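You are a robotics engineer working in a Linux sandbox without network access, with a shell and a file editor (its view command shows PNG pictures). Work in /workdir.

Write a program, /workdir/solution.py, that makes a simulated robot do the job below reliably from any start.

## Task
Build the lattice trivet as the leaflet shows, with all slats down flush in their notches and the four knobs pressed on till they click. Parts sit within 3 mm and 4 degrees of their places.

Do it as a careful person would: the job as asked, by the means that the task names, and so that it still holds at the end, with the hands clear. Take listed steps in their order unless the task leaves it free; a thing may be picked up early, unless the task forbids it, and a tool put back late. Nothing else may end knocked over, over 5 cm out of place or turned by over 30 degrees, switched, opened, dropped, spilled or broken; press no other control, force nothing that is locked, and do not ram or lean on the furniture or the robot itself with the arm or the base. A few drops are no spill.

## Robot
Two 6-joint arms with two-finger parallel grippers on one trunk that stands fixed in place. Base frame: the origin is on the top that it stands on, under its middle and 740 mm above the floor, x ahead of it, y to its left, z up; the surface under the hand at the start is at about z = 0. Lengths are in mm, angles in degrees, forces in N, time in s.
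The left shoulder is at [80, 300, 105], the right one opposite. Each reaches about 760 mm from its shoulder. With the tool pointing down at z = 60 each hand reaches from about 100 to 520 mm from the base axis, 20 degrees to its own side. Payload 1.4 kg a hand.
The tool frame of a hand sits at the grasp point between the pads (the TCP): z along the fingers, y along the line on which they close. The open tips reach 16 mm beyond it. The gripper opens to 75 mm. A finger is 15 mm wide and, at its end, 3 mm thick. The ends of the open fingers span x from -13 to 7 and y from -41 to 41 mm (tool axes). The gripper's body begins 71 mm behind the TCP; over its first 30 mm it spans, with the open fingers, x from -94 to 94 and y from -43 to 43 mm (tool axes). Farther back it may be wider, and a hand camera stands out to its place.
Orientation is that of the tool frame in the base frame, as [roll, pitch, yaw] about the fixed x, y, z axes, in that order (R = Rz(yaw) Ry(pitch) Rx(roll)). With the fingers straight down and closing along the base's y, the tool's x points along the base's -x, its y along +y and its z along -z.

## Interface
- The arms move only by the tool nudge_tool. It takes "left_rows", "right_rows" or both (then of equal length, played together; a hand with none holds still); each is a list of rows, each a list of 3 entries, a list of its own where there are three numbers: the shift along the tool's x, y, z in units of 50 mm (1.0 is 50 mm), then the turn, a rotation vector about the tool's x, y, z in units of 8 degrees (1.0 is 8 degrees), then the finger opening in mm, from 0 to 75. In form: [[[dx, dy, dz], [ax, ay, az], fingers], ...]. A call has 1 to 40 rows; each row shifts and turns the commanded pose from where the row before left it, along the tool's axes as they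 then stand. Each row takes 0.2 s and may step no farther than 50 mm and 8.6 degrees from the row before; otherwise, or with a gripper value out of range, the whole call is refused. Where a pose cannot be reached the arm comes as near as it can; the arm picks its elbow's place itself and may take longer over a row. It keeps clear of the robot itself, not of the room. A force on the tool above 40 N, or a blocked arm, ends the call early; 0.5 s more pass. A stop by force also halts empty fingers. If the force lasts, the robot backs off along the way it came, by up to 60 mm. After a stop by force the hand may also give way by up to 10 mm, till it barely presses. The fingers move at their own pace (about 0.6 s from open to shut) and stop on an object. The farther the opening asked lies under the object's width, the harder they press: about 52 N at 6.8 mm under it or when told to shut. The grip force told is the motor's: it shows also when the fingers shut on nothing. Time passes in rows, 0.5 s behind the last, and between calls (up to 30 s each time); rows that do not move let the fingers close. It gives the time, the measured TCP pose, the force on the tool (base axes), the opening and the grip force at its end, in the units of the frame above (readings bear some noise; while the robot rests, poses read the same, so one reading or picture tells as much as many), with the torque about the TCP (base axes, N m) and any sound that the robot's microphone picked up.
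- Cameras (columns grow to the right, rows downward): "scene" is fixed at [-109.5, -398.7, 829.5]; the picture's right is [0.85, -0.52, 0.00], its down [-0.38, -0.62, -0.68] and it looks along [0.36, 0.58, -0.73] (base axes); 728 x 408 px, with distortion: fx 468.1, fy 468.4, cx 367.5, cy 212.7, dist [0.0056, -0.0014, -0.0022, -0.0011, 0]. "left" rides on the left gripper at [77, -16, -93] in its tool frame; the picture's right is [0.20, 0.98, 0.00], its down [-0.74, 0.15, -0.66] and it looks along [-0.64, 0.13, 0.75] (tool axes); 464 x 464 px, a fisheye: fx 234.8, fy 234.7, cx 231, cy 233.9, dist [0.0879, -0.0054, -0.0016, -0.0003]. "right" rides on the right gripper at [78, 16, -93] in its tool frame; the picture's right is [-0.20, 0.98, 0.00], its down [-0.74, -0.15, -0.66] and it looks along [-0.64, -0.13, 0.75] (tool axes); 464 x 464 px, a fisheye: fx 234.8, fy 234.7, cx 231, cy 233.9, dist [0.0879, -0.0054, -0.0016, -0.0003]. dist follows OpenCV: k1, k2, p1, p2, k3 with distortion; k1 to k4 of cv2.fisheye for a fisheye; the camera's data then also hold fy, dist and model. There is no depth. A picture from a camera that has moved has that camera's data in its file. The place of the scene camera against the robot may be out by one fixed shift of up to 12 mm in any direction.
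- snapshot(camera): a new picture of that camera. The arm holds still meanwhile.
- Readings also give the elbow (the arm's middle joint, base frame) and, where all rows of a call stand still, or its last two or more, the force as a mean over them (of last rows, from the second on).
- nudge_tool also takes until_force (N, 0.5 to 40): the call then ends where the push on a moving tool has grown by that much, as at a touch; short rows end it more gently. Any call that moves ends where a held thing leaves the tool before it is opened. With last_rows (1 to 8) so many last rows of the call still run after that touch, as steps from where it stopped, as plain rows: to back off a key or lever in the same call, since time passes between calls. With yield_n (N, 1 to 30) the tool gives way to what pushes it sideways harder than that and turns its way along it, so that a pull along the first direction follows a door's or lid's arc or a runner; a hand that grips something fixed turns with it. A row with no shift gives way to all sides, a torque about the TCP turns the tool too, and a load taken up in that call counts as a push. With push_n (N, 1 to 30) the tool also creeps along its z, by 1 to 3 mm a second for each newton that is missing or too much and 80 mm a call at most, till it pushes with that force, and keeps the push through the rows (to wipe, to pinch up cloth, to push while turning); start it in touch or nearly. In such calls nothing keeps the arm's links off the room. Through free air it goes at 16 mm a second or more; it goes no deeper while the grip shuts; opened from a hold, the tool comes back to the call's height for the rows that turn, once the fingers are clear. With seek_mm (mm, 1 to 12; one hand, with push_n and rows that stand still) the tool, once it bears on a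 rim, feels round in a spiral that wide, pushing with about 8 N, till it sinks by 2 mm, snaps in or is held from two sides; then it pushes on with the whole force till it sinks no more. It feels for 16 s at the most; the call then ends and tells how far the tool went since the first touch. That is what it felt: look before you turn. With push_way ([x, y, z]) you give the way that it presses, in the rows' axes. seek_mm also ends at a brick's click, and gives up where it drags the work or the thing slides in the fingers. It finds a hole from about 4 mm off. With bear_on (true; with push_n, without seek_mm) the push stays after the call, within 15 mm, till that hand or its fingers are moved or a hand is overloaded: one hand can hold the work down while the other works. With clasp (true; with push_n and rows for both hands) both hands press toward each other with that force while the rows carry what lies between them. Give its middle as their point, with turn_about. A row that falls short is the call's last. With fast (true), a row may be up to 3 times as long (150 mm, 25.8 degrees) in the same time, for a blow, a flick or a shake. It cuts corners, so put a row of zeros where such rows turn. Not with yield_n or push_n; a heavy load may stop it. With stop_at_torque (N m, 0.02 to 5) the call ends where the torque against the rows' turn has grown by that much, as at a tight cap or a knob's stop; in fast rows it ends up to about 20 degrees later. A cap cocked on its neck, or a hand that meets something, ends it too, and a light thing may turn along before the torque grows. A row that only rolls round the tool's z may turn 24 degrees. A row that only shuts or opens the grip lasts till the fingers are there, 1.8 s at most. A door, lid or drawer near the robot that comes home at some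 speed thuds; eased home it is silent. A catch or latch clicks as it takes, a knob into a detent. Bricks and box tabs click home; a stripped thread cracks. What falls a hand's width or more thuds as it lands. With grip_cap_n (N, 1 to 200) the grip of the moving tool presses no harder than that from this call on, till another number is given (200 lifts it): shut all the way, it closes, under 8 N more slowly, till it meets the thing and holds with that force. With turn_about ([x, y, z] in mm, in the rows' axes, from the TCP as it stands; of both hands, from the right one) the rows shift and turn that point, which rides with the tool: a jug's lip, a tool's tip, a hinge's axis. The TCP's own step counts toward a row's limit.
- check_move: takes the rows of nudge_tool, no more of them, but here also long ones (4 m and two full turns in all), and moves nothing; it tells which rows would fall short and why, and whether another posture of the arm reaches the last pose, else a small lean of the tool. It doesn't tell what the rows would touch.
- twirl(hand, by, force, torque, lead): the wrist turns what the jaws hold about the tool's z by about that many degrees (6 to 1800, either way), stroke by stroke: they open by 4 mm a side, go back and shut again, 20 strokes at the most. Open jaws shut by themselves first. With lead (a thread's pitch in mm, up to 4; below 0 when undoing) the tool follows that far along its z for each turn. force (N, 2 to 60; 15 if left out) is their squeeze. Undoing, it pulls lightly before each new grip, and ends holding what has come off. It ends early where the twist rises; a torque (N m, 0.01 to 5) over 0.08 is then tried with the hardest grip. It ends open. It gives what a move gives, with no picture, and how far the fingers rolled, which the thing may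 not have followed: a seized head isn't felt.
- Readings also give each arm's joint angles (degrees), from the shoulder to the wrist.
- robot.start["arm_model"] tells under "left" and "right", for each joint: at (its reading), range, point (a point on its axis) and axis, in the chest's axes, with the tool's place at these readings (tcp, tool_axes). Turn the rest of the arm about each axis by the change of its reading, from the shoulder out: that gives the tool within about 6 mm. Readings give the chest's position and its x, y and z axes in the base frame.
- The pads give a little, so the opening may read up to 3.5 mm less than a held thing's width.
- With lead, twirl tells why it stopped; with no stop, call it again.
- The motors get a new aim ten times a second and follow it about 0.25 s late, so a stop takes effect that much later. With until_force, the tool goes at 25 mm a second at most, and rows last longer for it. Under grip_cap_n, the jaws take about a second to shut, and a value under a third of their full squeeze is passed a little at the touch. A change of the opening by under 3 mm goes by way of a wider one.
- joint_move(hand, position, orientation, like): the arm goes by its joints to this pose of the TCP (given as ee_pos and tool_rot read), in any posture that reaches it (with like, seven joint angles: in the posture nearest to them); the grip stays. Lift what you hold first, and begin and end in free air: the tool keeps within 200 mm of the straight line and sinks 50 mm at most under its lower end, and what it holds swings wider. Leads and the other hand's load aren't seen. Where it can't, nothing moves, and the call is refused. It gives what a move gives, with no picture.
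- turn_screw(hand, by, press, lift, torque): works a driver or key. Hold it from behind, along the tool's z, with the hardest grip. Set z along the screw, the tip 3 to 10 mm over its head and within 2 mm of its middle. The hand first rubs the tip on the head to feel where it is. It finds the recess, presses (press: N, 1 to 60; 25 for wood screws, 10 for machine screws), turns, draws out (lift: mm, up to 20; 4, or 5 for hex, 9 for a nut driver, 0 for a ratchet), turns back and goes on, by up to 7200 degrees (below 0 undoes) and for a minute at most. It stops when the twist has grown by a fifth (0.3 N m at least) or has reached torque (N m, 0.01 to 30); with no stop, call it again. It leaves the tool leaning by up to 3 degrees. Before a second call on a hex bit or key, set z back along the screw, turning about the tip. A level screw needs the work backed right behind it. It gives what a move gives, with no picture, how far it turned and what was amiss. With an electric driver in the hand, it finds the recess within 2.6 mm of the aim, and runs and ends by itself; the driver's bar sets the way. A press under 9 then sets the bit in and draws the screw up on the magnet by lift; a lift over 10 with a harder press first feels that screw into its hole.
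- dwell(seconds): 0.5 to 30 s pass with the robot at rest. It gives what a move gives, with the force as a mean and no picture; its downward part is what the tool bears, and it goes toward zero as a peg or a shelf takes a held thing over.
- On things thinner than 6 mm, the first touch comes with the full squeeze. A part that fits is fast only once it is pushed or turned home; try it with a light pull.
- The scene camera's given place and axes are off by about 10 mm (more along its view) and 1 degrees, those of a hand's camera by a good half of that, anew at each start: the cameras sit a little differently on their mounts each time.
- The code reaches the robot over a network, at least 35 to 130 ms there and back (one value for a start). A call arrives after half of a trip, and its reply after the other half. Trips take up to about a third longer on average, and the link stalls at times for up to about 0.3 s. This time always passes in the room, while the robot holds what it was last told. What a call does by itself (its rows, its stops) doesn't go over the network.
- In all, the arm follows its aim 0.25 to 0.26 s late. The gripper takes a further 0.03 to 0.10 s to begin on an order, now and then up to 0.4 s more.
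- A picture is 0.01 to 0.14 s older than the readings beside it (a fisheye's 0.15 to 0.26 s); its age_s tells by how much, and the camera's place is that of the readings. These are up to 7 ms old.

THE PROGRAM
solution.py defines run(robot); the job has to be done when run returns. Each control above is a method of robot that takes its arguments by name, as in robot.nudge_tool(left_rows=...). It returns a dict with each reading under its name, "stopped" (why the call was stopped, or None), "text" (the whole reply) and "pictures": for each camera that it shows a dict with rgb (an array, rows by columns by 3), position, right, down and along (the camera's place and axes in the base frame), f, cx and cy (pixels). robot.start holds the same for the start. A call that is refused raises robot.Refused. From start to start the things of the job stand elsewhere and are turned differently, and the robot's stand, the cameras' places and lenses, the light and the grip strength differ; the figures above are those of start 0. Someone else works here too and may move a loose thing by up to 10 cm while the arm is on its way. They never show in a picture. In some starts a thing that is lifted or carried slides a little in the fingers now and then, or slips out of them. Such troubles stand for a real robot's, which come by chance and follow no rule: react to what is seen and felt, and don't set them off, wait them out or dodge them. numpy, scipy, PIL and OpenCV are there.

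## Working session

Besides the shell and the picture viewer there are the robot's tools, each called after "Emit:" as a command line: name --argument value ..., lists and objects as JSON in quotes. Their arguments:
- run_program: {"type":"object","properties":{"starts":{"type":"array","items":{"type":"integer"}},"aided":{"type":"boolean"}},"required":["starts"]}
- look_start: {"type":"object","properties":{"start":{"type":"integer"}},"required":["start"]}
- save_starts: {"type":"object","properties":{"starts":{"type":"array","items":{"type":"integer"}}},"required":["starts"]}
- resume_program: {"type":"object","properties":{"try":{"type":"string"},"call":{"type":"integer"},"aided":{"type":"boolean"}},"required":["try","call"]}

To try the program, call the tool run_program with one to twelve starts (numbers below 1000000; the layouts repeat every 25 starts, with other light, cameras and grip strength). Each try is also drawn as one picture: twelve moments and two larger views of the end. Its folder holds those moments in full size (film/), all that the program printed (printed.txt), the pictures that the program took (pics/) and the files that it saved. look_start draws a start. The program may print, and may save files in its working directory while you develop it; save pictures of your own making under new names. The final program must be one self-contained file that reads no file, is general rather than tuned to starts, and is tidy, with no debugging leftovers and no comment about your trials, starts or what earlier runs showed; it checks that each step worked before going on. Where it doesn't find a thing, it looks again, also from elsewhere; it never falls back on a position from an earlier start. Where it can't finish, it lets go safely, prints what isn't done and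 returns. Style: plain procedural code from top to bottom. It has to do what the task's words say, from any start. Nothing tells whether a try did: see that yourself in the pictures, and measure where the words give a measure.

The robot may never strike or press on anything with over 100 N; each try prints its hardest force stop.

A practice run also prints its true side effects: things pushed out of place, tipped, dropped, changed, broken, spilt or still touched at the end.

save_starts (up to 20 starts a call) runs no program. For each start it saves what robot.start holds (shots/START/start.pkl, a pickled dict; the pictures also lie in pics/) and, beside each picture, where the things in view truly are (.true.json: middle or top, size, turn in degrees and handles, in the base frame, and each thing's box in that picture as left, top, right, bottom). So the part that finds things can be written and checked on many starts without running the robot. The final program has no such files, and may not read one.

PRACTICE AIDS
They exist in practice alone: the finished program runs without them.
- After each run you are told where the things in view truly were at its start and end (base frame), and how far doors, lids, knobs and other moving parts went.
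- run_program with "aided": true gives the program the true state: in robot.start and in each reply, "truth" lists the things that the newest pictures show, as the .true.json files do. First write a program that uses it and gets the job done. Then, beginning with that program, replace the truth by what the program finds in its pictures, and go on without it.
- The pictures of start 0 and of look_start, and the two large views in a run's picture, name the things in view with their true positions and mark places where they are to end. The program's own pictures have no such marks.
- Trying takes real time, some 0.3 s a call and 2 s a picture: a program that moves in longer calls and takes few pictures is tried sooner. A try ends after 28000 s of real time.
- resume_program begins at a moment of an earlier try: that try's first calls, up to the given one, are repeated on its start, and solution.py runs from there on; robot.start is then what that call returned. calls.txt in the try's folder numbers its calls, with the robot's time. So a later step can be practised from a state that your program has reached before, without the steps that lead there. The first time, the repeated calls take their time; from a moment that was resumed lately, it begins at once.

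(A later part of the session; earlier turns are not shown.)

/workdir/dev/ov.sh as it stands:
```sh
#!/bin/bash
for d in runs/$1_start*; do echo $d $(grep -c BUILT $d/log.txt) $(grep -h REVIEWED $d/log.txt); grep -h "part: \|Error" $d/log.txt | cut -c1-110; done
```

Emit:
run_program --starts '[316,324,402,420,451,452,454,463,453,455,456,457]' --aided true

```text
start 316: the program ran to its end; ended at 880 s after 516 calls; force stops 0; side effects: none; picture: runs/033_start316/film.png
truly, at the start (base frame, mm): trivet frame middle [365.0, 179.0, 18.0], turned -133.0 degrees; long slat middle [490.0, 438.0, 10.0], turned -131.0 degrees; long slat middle [390.0, 461.0, 10.0], turned -137.0 degrees; long slat middle [543.0, 390.0, 10.0], turned -144.0 degrees; long slat middle [606.0, 357.0, 10.0], turned -134.0 degrees; short slat middle [217.0, -106.0, 10.0], turned -41.0 degrees; short slat middle [256.0, 46.0, 10.0], turned -44.0 degrees; short slat middle [229.0, 13.0, 10.0], turned -47.0 degrees; short slat middle [169.0, -157.0, 10.0], turned -57.0 degrees; short slat middle [175.0, 9.0, 10.0], turned -51.0 degrees; corner knob middle [684.0, 375.0, 11.0], turned 40.0 degrees; corner knob middle [638.0, 330.0, 11.0], turned 38.0 degrees; corner knob middle [581.0, 277.0, 11.0], turned 32.0 degrees; corner knob middle [557.0, 243.0, 11.0], turned 53.0 degrees; art brush middle [258.0, -416.0, 125.0], turned -20.0 degrees; tall glass middle [240.0, -422.0, 75.0], turned -115.0 degrees
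truly, at the end (base frame, mm): trivet frame middle [364.0, 181.0, 18.0], turned -133.0 degrees; long slat middle [377.0, 169.0, 18.0], turned -133.0 degrees; long slat middle [403.0, 144.0, 18.0], turned -133.0 degrees; long slat middle [350.0, 193.0, 18.0], turned -133.0 degrees; long slat middle [324.0, 218.0, 18.0], turned -133.0 degrees; short slat middle [416.0, 237.0, 18.0], turned -43.0 degrees; short slat middle [338.0, 153.0, 18.0], turned -43.0 degrees; short slat middle [312.0, 126.0, 18.0], turned -43.0 degrees; short slat middle [390.0, 209.0, 18.0], turned -43.0 degrees; short slat middle [364.0, 181.0, 18.0], turned -43.0 degrees; corner knob middle [219.0, 160.0, 39.0], turned -125.0 degrees; corner knob middle [353.0, 36.0, 39.0], turned 11.0 degrees; corner knob middle [508.0, 203.0, 39.0], turned 15.0 degrees; corner knob middle [375.0, 327.0, 39.0], turned 180.0 degrees; art brush middle [258.0, -416.0, 125.0], turned -20.0 degrees; art brush middle [261.0, -429.0, 126.0], turned -17.0 degrees

start 324: the program ran to its end; ended at 798 s after 439 calls; force stops 0; side effects: none; picture: runs/033_start324/film.png
truly, at the start (base frame, mm): trivet frame middle [372.0, 172.0, 18.0], turned -136.0 degrees; long slat middle [347.0, 410.0, 10.0], turned -121.0 degrees; long slat middle [525.0, 469.0, 10.0], turned -126.0 degrees; long slat middle [552.0, 400.0, 10.0], turned -129.0 degrees; long slat middle [609.0, 373.0, 10.0], turned -137.0 degrees; short slat middle [144.0, -40.0, 10.0], turned -45.0 degrees; short slat middle [262.0, 55.0, 10.0], turned -40.0 degrees; short slat middle [184.0, 62.0, 10.0], turned -48.0 degrees; short slat middle [117.0, -126.0, 10.0], turned -14.0 degrees; short slat middle [191.0,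 -36.0, 10.0], turned -47.0 degrees; corner knob middle [729.0, 310.0, 11.0], turned 6.0 degrees; corner knob middle [660.0, 270.0, 11.0], turned 28.0 degrees; corner knob middle [608.0, 316.0, 11.0], turned 39.0 degrees; corner knob middle [549.0, 254.0, 11.0], turned 29.0 degrees; art brush middle [258.0, -416.0, 125.0], turned -20.0 degrees; art brush middle [261.0, -429.0, 126.0], turned -17.0 degrees
truly, at the end (base frame, mm): trivet frame middle [373.0, 170.0, 18.0], turned -136.0 degrees; long slat middle [410.0, 132.0, 18.0], turned -136.0 degrees; long slat middle [385.0, 158.0, 18.0], turned -136.0 degrees; long slat middle [360.0, 184.0, 18.0], turned -136.0 degrees; long slat middle [335.0, 209.0, 18.0], turned -136.0 degrees; short slat middle [428.0, 224.0, 18.0], turned -46.0 degrees; short slat middle [346.0, 144.0, 18.0], turned -46.0 degrees; short slat middle [319.0, 118.0, 18.0], turned -46.0 degrees; short slat middle [400.0, 197.0, 18.0], turned -46.0 degrees; short slat middle [373.0, 171.0, 18.0], turned -46.0 degrees; corner knob middle [228.0, 156.0, 39.0], turned 18.0 degrees; corner knob middle [354.0, 26.0, 39.0], turned -147.0 degrees; corner knob middle [518.0, 184.0, 39.0], turned 41.0 degrees; corner knob middle [391.0, 315.0, 39.0], turned 134.0 degrees; art brush middle [258.0, -416.0, 125.0], turned -20.0 degrees; art brush middle [261.0, -429.0, 126.0], turned -17.0 degrees

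start 402: the program ran to its end; ended at 767 s after 456 calls; force stops 0; side effects: none; picture: runs/033_start402/film.png
truly, at the start (base frame, mm): trivet frame middle [344.0, 180.0, 18.0], turned -132.0 degrees; long slat middle [398.0, 487.0, 10.0], turned -134.0 degrees; long slat middle [481.0, 457.0, 10.0], turned -121.0 degrees; long slat middle [521.0, 406.0, 10.0], turned -137.0 degrees; long slat middle [583.0, 384.0, 10.0], turned -137.0 degrees; short slat middle [140.0, -15.0, 10.0], turned -39.0 degrees; short slat middle [243.0, 56.0, 10.0], turned -43.0 degrees; short slat middle [212.0, 16.0, 10.0], turned -41.0 degrees; short slat middle [129.0, -105.0, 10.0], turned -60.0 degrees; short slat middle [177.0, 3.0, 10.0], turned -45.0 degrees; corner knob middle [683.0, 353.0, 11.0], turned 28.0 degrees; corner knob middle [672.0, 302.0, 11.0], turned 52.0 degrees; corner knob middle [612.0, 300.0, 11.0], turned 62.0 degrees; corner knob middle [528.0, 231.0, 11.0], turned 35.0 degrees; art brush middle [258.0, -416.0, 125.0], turned -20.0 degrees; art brush middle [261.0, -429.0, 126.0], turned -17.0 degrees
truly, at the end (base frame, mm): trivet frame middle [344.0, 181.0, 18.0], turned -131.0 degrees; long slat middle [384.0, 146.0, 18.0], turned -131.0 degrees; long slat middle [357.0, 170.0, 18.0], turned -131.0 degrees; long slat middle [330.0, 193.0, 18.0], turned -131.0 degrees; long slat middle [303.0, 217.0, 18.0], turned -131.0 degrees; short slat middle [393.0, 239.0, 18.0], turned -41.0 degrees; short slat middle [318.0, 153.0, 18.0], turned -41.0 degrees; short slat middle [293.0, 124.0, 18.0], turned -41.0 degrees; short slat middle [368.0, 210.0, 18.0], turned -41.0 degrees; short slat middle [343.0, 181.0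, 18.0], turned -41.0 degrees; corner knob middle [336.0, 36.0, 39.0], turned -40.0 degrees; corner knob middle [200.0, 156.0, 39.0], turned 103.0 degrees; corner knob middle [487.0, 207.0, 39.0], turned 33.0 degrees; corner knob middle [351.0, 327.0, 39.0], turned 46.0 degrees; art brush middle [258.0, -416.0, 125.0], turned -20.0 degrees; art brush middle [261.0, -429.0, 126.0], turned -17.0 degrees

start 420: the program ran to its end; ended at 712 s after 411 calls; force stops 0; side effects: none; picture: runs/033_start420/film.png
truly, at the start (base frame, mm): trivet frame middle [387.0, 161.0, 18.0], turned -135.0 degrees; long slat middle [325.0, 434.0, 10.0], turned -107.0 degrees; long slat middle [411.0, 380.0, 10.0], turned -138.0 degrees; long slat middle [527.0, 420.0, 10.0], turned -135.0 degrees; long slat middle [670.0, 280.0, 10.0], turned -135.0 degrees; short slat middle [123.0, -7.0, 10.0], turned -53.0 degrees; short slat middle [159.0, 140.0, 10.0], turned -47.0 degrees; short slat middle [228.0, 15.0, 10.0], turned -49.0 degrees; short slat middle [160.0, -129.0, 10.0], turned -43.0 degrees; short slat middle [179.0, -2.0, 10.0], turned -45.0 degrees; corner knob middle [716.0, 241.0, 11.0], turned 58.0 degrees; corner knob middle [643.0, 168.0, 11.0], turned 66.0 degrees; corner knob middle [601.0, 145.0, 11.0], turned 51.0 degrees; corner knob middle [568.0, 278.0, 11.0], turned 56.0 degrees; art brush middle [258.0, -416.0, 125.0], turned -20.0 degrees; art brush middle [261.0, -429.0, 126.0], turned -17.0 degrees
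truly, at the end (base frame, mm): trivet frame middle [388.0, 161.0, 18.0], turned -135.0 degrees; long slat middle [426.0, 123.0, 18.0], turned -135.0 degrees; long slat middle [401.0, 149.0, 18.0], turned -135.0 degrees; long slat middle [376.0, 174.0, 18.0], turned -135.0 degrees; long slat middle [350.0, 200.0, 18.0], turned -135.0 degrees; short slat middle [442.0, 215.0, 18.0], turned -45.0 degrees; short slat middle [361.0, 135.0, 18.0], turned -45.0 degrees; short slat middle [334.0, 108.0, 18.0], turned -45.0 degrees; short slat middle [415.0, 188.0, 18.0], turned -45.0 degrees; short slat middle [388.0, 162.0, 18.0], turned -45.0 degrees; corner knob middle [243.0, 145.0, 39.0], turned 119.0 degrees; corner knob middle [372.0, 16.0, 39.0], turned 51.0 degrees; corner knob middle [533.0, 177.0, 39.0], turned 42.0 degrees; corner knob middle [405.0, 306.0, 39.0], turned 150.0 degrees; art brush middle [258.0, -416.0, 125.0], turned -20.0 degrees; art brush middle [261.0, -429.0, 126.0], turned -17.0 degrees

start 451: the program ran to its end; ended at 936 s after 516 calls; force stops 0; side effects: none; picture: runs/033_start451/film.png
truly, at the start (base frame, mm): trivet frame middle [322.0, 195.0, 18.0], turned -137.0 degrees; long slat middle [394.0, 498.0, 10.0], turned -157.0 degrees; long slat middle [508.0, 470.0, 10.0], turned -126.0 degrees; long slat middle [530.0, 378.0, 10.0], turned -132.0 degrees; long slat middle [600.0, 384.0, 10.0], turned -131.0 degrees; short slat middle [108.0, 6.0, 10.0], turned -43.0 degrees; short slat middle [219.0, 68.0, 10.0], turned -48.0 degrees; short slat middle [208.0, 34.0, 10.0], turned -45.0 degrees; short slat middle [170.0, -158.0, 10.0], turned -40.0 degrees; short slat middle [214.0, -39.0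, 10.0], turned -52.0 degrees; corner knob middle [712.0, 337.0, 11.0], turned 34.0 degrees; corner knob middle [613.0, 330.0, 11.0], turned 47.0 degrees; corner knob middle [583.0, 291.0, 11.0], turned 44.0 degrees; corner knob middle [548.0, 235.0, 11.0], turned 52.0 degrees; art brush middle [258.0, -416.0, 125.0], turned -20.0 degrees; art brush middle [261.0, -429.0, 126.0], turned -17.0 degrees
truly, at the end (base frame, mm): trivet frame middle [322.0, 194.0, 18.0], turned -137.0 degrees; long slat middle [359.0, 155.0, 18.0], turned -137.0 degrees; long slat middle [334.0, 181.0, 18.0], turned -137.0 degrees; long slat middle [310.0, 207.0, 18.0], turned -137.0 degrees; long slat middle [285.0, 234.0, 18.0], turned -137.0 degrees; short slat middle [378.0, 246.0, 18.0], turned -47.0 degrees; short slat middle [295.0, 168.0, 18.0], turned -47.0 degrees; short slat middle [322.0, 194.0, 18.0], turned -47.0 degrees; short slat middle [350.0, 221.0, 18.0], turned 133.0 degrees; short slat middle [267.0, 142.0, 18.0], turned -47.0 degrees; corner knob middle [177.0, 183.0, 39.0], turned 49.0 degrees; corner knob middle [301.0, 50.0, 39.0], turned -40.0 degrees; corner knob middle [468.0, 206.0, 39.0], turned 15.0 degrees; corner knob middle [343.0, 339.0, 39.0], turned -179.0 degrees; art brush middle [258.0, -416.0, 125.0], turned -20.0 degrees; art brush middle [261.0, -429.0, 126.0], turned -17.0 degrees

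start 452: the program ran to its end; ended at 732 s after 422 calls; force stops 0; side effects: none; picture: runs/033_start452/film.png
truly, at the start (base frame, mm): trivet frame middle [344.0, 180.0, 18.0], turned -132.0 degrees; long slat middle [398.0, 487.0, 10.0], turned -134.0 degrees; long slat middle [481.0, 457.0, 10.0], turned -121.0 degrees; long slat middle [521.0, 406.0, 10.0], turned -137.0 degrees; long slat middle [583.0, 384.0, 10.0], turned -137.0 degrees; short slat middle [140.0, -15.0, 10.0], turned -39.0 degrees; short slat middle [243.0, 56.0, 10.0], turned -43.0 degrees; short slat middle [212.0, 16.0, 10.0], turned -41.0 degrees; short slat middle [129.0, -105.0, 10.0], turned -60.0 degrees; short slat middle [177.0, 3.0, 10.0], turned -45.0 degrees; corner knob middle [683.0, 353.0, 11.0], turned 28.0 degrees; corner knob middle [672.0, 302.0, 11.0], turned 52.0 degrees; corner knob middle [612.0, 300.0, 11.0], turned 62.0 degrees; corner knob middle [528.0, 231.0, 11.0], turned 35.0 degrees; art brush middle [258.0, -416.0, 125.0], turned -20.0 degrees; tall glass middle [240.0, -422.0, 75.0], turned -115.0 degrees
truly, at the end (base frame, mm): trivet frame middle [344.0, 181.0, 18.0], turned -132.0 degrees; long slat middle [384.0, 145.0, 18.0], turned -132.0 degrees; long slat middle [357.0, 169.0, 18.0], turned -132.0 degrees; long slat middle [330.0, 193.0, 18.0], turned -132.0 degrees; long slat middle [303.0, 217.0, 18.0], turned -132.0 degrees; short slat middle [394.0, 238.0, 18.0], turned -42.0 degrees; short slat middle [318.0, 153.0, 18.0], turned -42.0 degrees; short slat middle [293.0, 124.0, 18.0], turned -42.0 degrees; short slat middle [369.0, 210.0, 18.0], turned -42.0 degrees; short slat middle [344.0, 181.0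, 18.0], turned -42.0 degrees; corner knob middle [336.0, 35.0, 39.0], turned -45.0 degrees; corner knob middle [200.0, 156.0, 39.0], turned 103.0 degrees; corner knob middle [488.0, 205.0, 39.0], turned 32.0 degrees; corner knob middle [352.0, 326.0, 39.0], turned 46.0 degrees; art brush middle [258.0, -416.0, 125.0], turned -20.0 degrees; art brush middle [261.0, -429.0, 126.0], turned -17.0 degrees

start 454: the program ran to its end; ended at 907 s after 526 calls; force stops 0; side effects: none; picture: runs/033_start454/film.png
truly, at the start (base frame, mm): trivet frame middle [375.0, 175.0, 18.0], turned -137.0 degrees; long slat middle [381.0, 410.0, 10.0], turned -149.0 degrees; long slat middle [517.0, 452.0, 10.0], turned -131.0 degrees; long slat middle [530.0, 410.0, 10.0], turned -134.0 degrees; long slat middle [601.0, 403.0, 10.0], turned -138.0 degrees; short slat middle [70.0, 54.0, 10.0], turned -51.0 degrees; short slat middle [262.0, 47.0, 10.0], turned -48.0 degrees; short slat middle [220.0, 17.0, 10.0], turned -39.0 degrees; short slat middle [209.0, -154.0, 10.0], turned -12.0 degrees; short slat middle [177.0, 3.0, 10.0], turned -45.0 degrees; corner knob middle [636.0, 367.0, 11.0], turned 22.0 degrees; corner knob middle [685.0, 253.0, 11.0], turned 48.0 degrees; corner knob middle [578.0, 308.0, 11.0], turned 41.0 degrees; corner knob middle [485.0, 299.0, 11.0], turned 26.0 degrees; art brush middle [258.0, -416.0, 125.0], turned -20.0 degrees; art brush middle [261.0, -429.0, 126.0], turned -17.0 degrees
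truly, at the end (base frame, mm): trivet frame middle [380.0, 171.0, 18.0], turned -138.0 degrees; long slat middle [416.0, 131.0, 18.0], turned -138.0 degrees; long slat middle [392.0, 158.0, 18.0], turned -138.0 degrees; long slat middle [368.0, 185.0, 18.0], turned -138.0 degrees; long slat middle [344.0, 212.0, 18.0], turned -138.0 degrees; short slat middle [436.0, 222.0, 18.0], turned -48.0 degrees; short slat middle [351.0, 146.0, 18.0], turned -48.0 degrees; short slat middle [323.0, 121.0, 18.0], turned -48.0 degrees; short slat middle [408.0, 197.0, 18.0], turned 132.0 degrees; short slat middle [379.0, 171.0, 18.0], turned -48.0 degrees; corner knob middle [525.0, 180.0, 39.0], turned 43.0 degrees; corner knob middle [234.0, 163.0, 39.0], turned -100.0 degrees; corner knob middle [356.0, 27.0, 39.0], turned -21.0 degrees; corner knob middle [404.0, 315.0, 39.0], turned 134.0 degrees; art brush middle [258.0, -416.0, 125.0], turned -20.0 degrees; art brush middle [261.0, -429.0, 126.0], turned -17.0 degrees

start 463: the program ran to its end; ended at 841 s after 481 calls; force stops 0; side effects: none; picture: runs/033_start463/film.png
truly, at the start (base frame, mm): trivet frame middle [335.0, 194.0, 18.0], turned -127.0 degrees; long slat middle [457.0, 491.0, 10.0], turned -104.0 degrees; long slat middle [531.0, 416.0, 10.0], turned -135.0 degrees; long slat middle [549.0, 384.0, 10.0], turned -136.0 degrees; long slat middle [612.0, 381.0, 10.0], turned -139.0 degrees; short slat middle [103.0, 10.0, 10.0], turned -46.0 degrees; short slat middle [237.0, 53.0, 10.0], turned -43.0 degrees; short slat middle [223.0, 15.0, 10.0], turned -44.0 degrees; short slat middle [149.0, -149.0, 10.0], turned -73.0 degrees; short slat middle [190.0,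 -23.0, 10.0], turned -45.0 degrees; corner knob middle [728.0, 277.0, 11.0], turned 59.0 degrees; corner knob middle [642.0, 297.0, 11.0], turned 52.0 degrees; corner knob middle [646.0, 217.0, 11.0], turned 12.0 degrees; corner knob middle [546.0, 162.0, 11.0], turned 31.0 degrees; art brush middle [258.0, -416.0, 125.0], turned -20.0 degrees; art brush middle [261.0, -429.0, 126.0], turned -17.0 degrees
truly, at the end (base frame, mm): trivet frame middle [335.0, 193.0, 18.0], turned -127.0 degrees; long slat middle [379.0, 160.0, 18.0], turned -127.0 degrees; long slat middle [350.0, 182.0, 18.0], turned -127.0 degrees; long slat middle [321.0, 204.0, 18.0], turned -127.0 degrees; long slat middle [292.0, 226.0, 18.0], turned -127.0 degrees; short slat middle [381.0, 254.0, 18.0], turned -37.0 degrees; short slat middle [312.0, 163.0, 18.0], turned -37.0 degrees; short slat middle [289.0, 132.0, 18.0], turned -37.0 degrees; short slat middle [359.0, 223.0, 18.0], turned -37.0 degrees; short slat middle [335.0, 193.0, 18.0], turned -37.0 degrees; corner knob middle [194.0, 157.0, 39.0], turned 74.0 degrees; corner knob middle [477.0, 229.0, 39.0], turned 19.0 degrees; corner knob middle [339.0, 47.0, 39.0], turned 57.0 degrees; corner knob middle [332.0, 339.0, 39.0], turned 169.0 degrees; art brush middle [258.0, -416.0, 125.0], turned -20.0 degrees; art brush middle [261.0, -429.0, 126.0], turned -17.0 degrees

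start 453: the program ran to its end; ended at 716 s after 400 calls; force stops 0; side effects: none; picture: runs/033_start453/film.png
truly, at the start (base frame, mm): trivet frame middle [235.0, 223.0, 18.0], turned -87.0 degrees; long slat middle [140.0, 540.0, 10.0], turned -66.0 degrees; long slat middle [230.0, 521.0, 10.0], turned -85.0 degrees; long slat middle [278.0, 521.0, 10.0], turned -87.0 degrees; long slat middle [407.0, 467.0, 10.0], turned -86.0 degrees; short slat middle [241.0, -68.0, 10.0], turned 8.0 degrees; short slat middle [266.0, 54.0, 10.0], turned 1.0 degrees; short slat middle [256.0, 10.0, 10.0], turned 0.0 degrees; short slat middle [153.0, -129.0, 10.0], turned -1.0 degrees; short slat middle [280.0, -23.0, 10.0], turned -1.0 degrees; corner knob middle [449.0, 514.0, 11.0], turned 80.0 degrees; corner knob middle [332.0, 520.0, 11.0], turned 90.0 degrees; corner knob middle [454.0, 460.0, 11.0], turned 120.0 degrees; corner knob middle [359.0, 454.0, 11.0], turned 107.0 degrees; tall glass middle [618.0, -279.0, 75.0], turned -70.0 degrees; art brush middle [627.0, -261.0, 125.0], turned 25.0 degrees
truly, at the end (base frame, mm): trivet frame middle [236.0, 224.0, 18.0], turned -87.0 degrees; long slat middle [290.0, 226.0, 18.0], turned 93.0 degrees; long slat middle [182.0, 221.0, 18.0], turned 93.0 degrees; long slat middle [218.0, 222.0, 18.0], turned 93.0 degrees; long slat middle [254.0, 224.0, 18.0], turned 93.0 degrees; short slat middle [240.0, 148.0, 18.0], turned 3.0 degrees; short slat middle [234.0, 261.0, 18.0], turned 3.0 degrees; short slat middle [232.0, 299.0, 18.0], turned 3.0 degrees; short slat middle [238.0, 185.0, 18.0], turned -177.0 degrees; short slat middle [236.0, 224.0, 18.0], turned 3.0 degrees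; corner knob middle [321.0, 342.0, 39.0], turned -45.0 degrees; corner knob middle [151.0, 105.0, 39.0], turned -17.0 degrees; corner knob middle [139.0, 333.0, 39.0], turned -119.0 degrees; corner knob middle [333.0, 114.0, 39.0], turned 43.0 degrees; leaflet middle [586.0, 123.0, 133.0], turned -89.0 degrees

start 455: the program ran to its end; ended at 813 s after 444 calls; force stops 0; side effects: none; picture: runs/033_start455/film.png
truly, at the start (base frame, mm): trivet frame middle [283.0, 131.0, 18.0], turned -81.0 degrees; long slat middle [146.0, 410.0, 10.0], turned -96.0 degrees; long slat middle [196.0, 429.0, 10.0], turned -86.0 degrees; long slat middle [270.0, 439.0, 10.0], turned -96.0 degrees; long slat middle [328.0, 423.0, 10.0], turned -89.0 degrees; short slat middle [269.0, -165.0, 10.0], turned 0.0 degrees; short slat middle [252.0, -40.0, 10.0], turned -5.0 degrees; short slat middle [270.0, -86.0, 10.0], turned 2.0 degrees; short slat middle [350.0, -249.0, 10.0], turned 1.0 degrees; short slat middle [230.0, -127.0, 10.0], turned 1.0 degrees; corner knob middle [469.0, 444.0, 11.0], turned 99.0 degrees; corner knob middle [431.0, 409.0, 11.0], turned 92.0 degrees; corner knob middle [366.0, 367.0, 11.0], turned 76.0 degrees; corner knob middle [366.0, 304.0, 11.0], turned 98.0 degrees; tall glass middle [618.0, -379.0, 75.0], turned -70.0 degrees; art brush middle [637.0, -369.0, 126.0], turned 28.0 degrees
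truly, at the end (base frame, mm): trivet frame middle [284.0, 131.0, 18.0], turned -81.0 degrees; long slat middle [337.0, 139.0, 18.0], turned 99.0 degrees; long slat middle [301.0, 134.0, 18.0], turned 99.0 degrees; long slat middle [230.0, 123.0, 18.0], turned 99.0 degrees; long slat middle [266.0, 128.0, 18.0], turned 99.0 degrees; short slat middle [295.0, 56.0, 18.0], turned 9.0 degrees; short slat middle [278.0, 169.0, 18.0], turned 9.0 degrees; short slat middle [272.0, 206.0, 18.0], turned 9.0 degrees; short slat middle [289.0, 93.0, 18.0], turned -171.0 degrees; short slat middle [284.0, 131.0, 18.0], turned 9.0 degrees; corner knob middle [357.0, 258.0, 39.0], turned 156.0 degrees; corner knob middle [177.0, 230.0, 39.0], turned 69.0 degrees; corner knob middle [211.0, 5.0, 39.0], turned 1.0 degrees; corner knob middle [391.0, 32.0, 39.0], turned 5.0 degrees; leaflet middle [540.0, 119.0, 133.0], turned -92.0 degrees

start 456: the program ran to its end; ended at 649 s after 368 calls; force stops 0; side effects: none; picture: runs/033_start456/film.png
truly, at the start (base frame, mm): trivet frame middle [289.0, 221.0, 18.0], turned -84.0 degrees; long slat middle [107.0, 492.0, 10.0], turned -74.0 degrees; long slat middle [214.0, 512.0, 10.0], turned -85.0 degrees; long slat middle [271.0, 521.0, 10.0], turned -94.0 degrees; long slat middle [327.0, 529.0, 10.0], turned -88.0 degrees; short slat middle [239.0, -77.0, 10.0], turned -3.0 degrees; short slat middle [286.0, 52.0, 10.0], turned -1.0 degrees; short slat middle [283.0, 11.0, 10.0], turned 3.0 degrees; short slat middle [300.0, -160.0, 10.0], turned -16.0 degrees; short slat middle [260.0, -36.0, 10.0], turned 1.0 degrees; corner knob middle [442.0, 543.0, 11.0], turned 76.0 degrees; corner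 knob middle [429.0, 387.0, 11.0], turned 56.0 degrees; corner knob middle [402.0, 466.0, 11.0], turned 59.0 degrees; corner knob middle [433.0, 298.0, 11.0], turned 120.0 degrees; tall glass middle [618.0, -279.0, 75.0], turned -70.0 degrees
truly, at the end (base frame, mm): trivet frame middle [289.0, 222.0, 18.0], turned -84.0 degrees; long slat middle [343.0, 227.0, 18.0], turned 96.0 degrees; long slat middle [235.0, 216.0, 18.0], turned 96.0 degrees; long slat middle [272.0, 220.0, 18.0], turned 96.0 degrees; long slat middle [307.0, 223.0, 18.0], turned 96.0 degrees; short slat middle [297.0, 146.0, 18.0], turned 6.0 degrees; short slat middle [285.0, 260.0, 18.0], turned 6.0 degrees; short slat middle [282.0, 297.0, 18.0], turned 6.0 degrees; short slat middle [293.0, 184.0, 18.0], turned 6.0 degrees; short slat middle [289.0, 222.0, 18.0], turned 6.0 degrees; corner knob middle [210.0, 99.0, 39.0], turned -9.0 degrees; corner knob middle [187.0, 326.0, 39.0], turned 7.0 degrees; corner knob middle [391.0, 117.0, 39.0], turned 11.0 degrees; corner knob middle [369.0, 344.0, 39.0], turned 43.0 degrees; leaflet middle [568.0, 250.0, 133.0], turned -90.0 degrees

start 457: the program ran to its end; ended at 686 s after 374 calls; force stops 0; side effects: none; picture: runs/033_start457/film.png
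truly, at the start (base frame, mm): trivet frame middle [242.0, 227.0, 18.0], turned -80.0 degrees; long slat middle [72.0, 507.0, 10.0], turned -84.0 degrees; long slat middle [196.0, 507.0, 10.0], turned -108.0 degrees; long slat middle [278.0, 522.0, 10.0], turned -90.0 degrees; long slat middle [324.0, 517.0, 10.0], turned -88.0 degrees; short slat middle [281.0, -63.0, 10.0], turned -3.0 degrees; short slat middle [286.0, 60.0, 10.0], turned 2.0 degrees; short slat middle [286.0, 7.0, 10.0], turned 1.0 degrees; short slat middle [243.0, -157.0, 10.0], turned 35.0 degrees; short slat middle [273.0, -23.0, 10.0], turned 0.0 degrees; corner knob middle [373.0, 580.0, 11.0], turned 88.0 degrees; corner knob middle [366.0, 537.0, 11.0], turned 95.0 degrees; corner knob middle [368.0, 451.0, 11.0], turned 85.0 degrees; corner knob middle [367.0, 395.0, 11.0], turned 90.0 degrees; tall glass middle [618.0, -279.0, 75.0], turned -70.0 degrees; art brush middle [627.0, -261.0, 125.0], turned 25.0 degrees
truly, at the end (base frame, mm): trivet frame middle [242.0, 227.0, 18.0], turned -80.0 degrees; long slat middle [295.0, 236.0, 18.0], turned 100.0 degrees; long slat middle [260.0, 230.0, 18.0], turned 100.0 degrees; long slat middle [189.0, 218.0, 18.0], turned 100.0 degrees; long slat middle [225.0, 223.0, 18.0], turned 100.0 degrees; short slat middle [255.0, 152.0, 18.0], turned 10.0 degrees; short slat middle [236.0, 264.0, 18.0], turned 10.0 degrees; short slat middle [230.0, 301.0, 18.0], turned 10.0 degrees; short slat middle [249.0, 189.0, 18.0], turned 10.0 degrees; short slat middle [242.0, 227.0, 18.0], turned 10.0 degrees; corner knob middle [351.0, 129.0, 39.0], turned -47.0 degrees; corner knob middle [134.0, 324.0, 39.0], turned -16.0 degrees; corner knob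 middle [313.0, 354.0, 39.0], turned 12.0 degrees; corner knob middle [172.0, 99.0, 39.0], turned -62.0 degrees; leaflet middle [505.0, 344.0, 133.0], turned -88.0 degrees
```

```bash
cd /workdir; dev/ov.sh 033; python3 /tmp/t66.py 033
```

```text
runs/033_start316 13 880 c516 REVIEWED 13
runs/033_start324 13 798 c439 REVIEWED 13
runs/033_start402 13 767 c456 REVIEWED 13
runs/033_start420 13 712 c411 REVIEWED 13
runs/033_start451 13 936 c516 REVIEWED 13
runs/033_start452 13 732 c422 REVIEWED 13
runs/033_start453 13 716 c400 REVIEWED 13
 354 c198 pale part: the pale part has gone
 356 c200 pale part: no pale part is in sight and within reach
runs/033_start454 13 907 c526 REVIEWED 13
runs/033_start455 13 813 c444 REVIEWED 13
runs/033_start456 13 649 c368 REVIEWED 13
runs/033_start457 13 686 c374 REVIEWED 13
runs/033_start463 13 841 c481 REVIEWED 13
316 0.5>-1.5 0.6>0.5 # -0.3>-2.1 -0.2>-0.3 # -0.1>-1.3 0.6>0.6 # 0.4>-0.9 #
324 0.5>0.1 # 0.4>-0.7 # -0.1>-0.7 # 0.2>-0.0 #
402 0.2>-0.1 # -0.4>-2.0 0.1>0.2 # 0.2>0.7 # -0.3>-0.0 #
420 -0.2>-0.2 # 0.0>-0.0 # 0.5>-0.5 # -0.3>-0.6 #
451 0.4>-0.9 # -0.1>-0.3 # -0.2>-1.0 # 0.4>-0.6 #
452 -0.2>-0.3 # -0.3>-0.5 # -0.2>-0.1 # -0.2>-0.3 #
453 0.7>0.8 # -0.1>-0.2 # 0.3>0.2 # -0.3>-0.6 #
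454 0.3>-0.0 # 0.6>0.6 # 0.6>-1.6 -0.2>-0.2 # -0.2>-0.9 #
455 -0.6>-0.6 # -0.0>0.1 # 0.1>0.2 # 0.2>-0.0 #
456 -0.2>-0.1 # -0.6>-0.5 # 0.1>0.1 # -0.3>-0.3 #
457 0.6>0.5 # -0.3>-0.3 # 0.1>-0.2 # 0.1>-0.1 #
463 -0.3>-0.4 # -0.6>-0.8 # 0.6>0.6 # 0.1>-0.2 #
```

```bash
cd /workdir; rm -rf dev_v10; cp -r dev dev_v10; du -sh runs; df -h . | tail -1
```

```text
7.5G	runs
/dev/vda        252G   11G   71G  13% /
```

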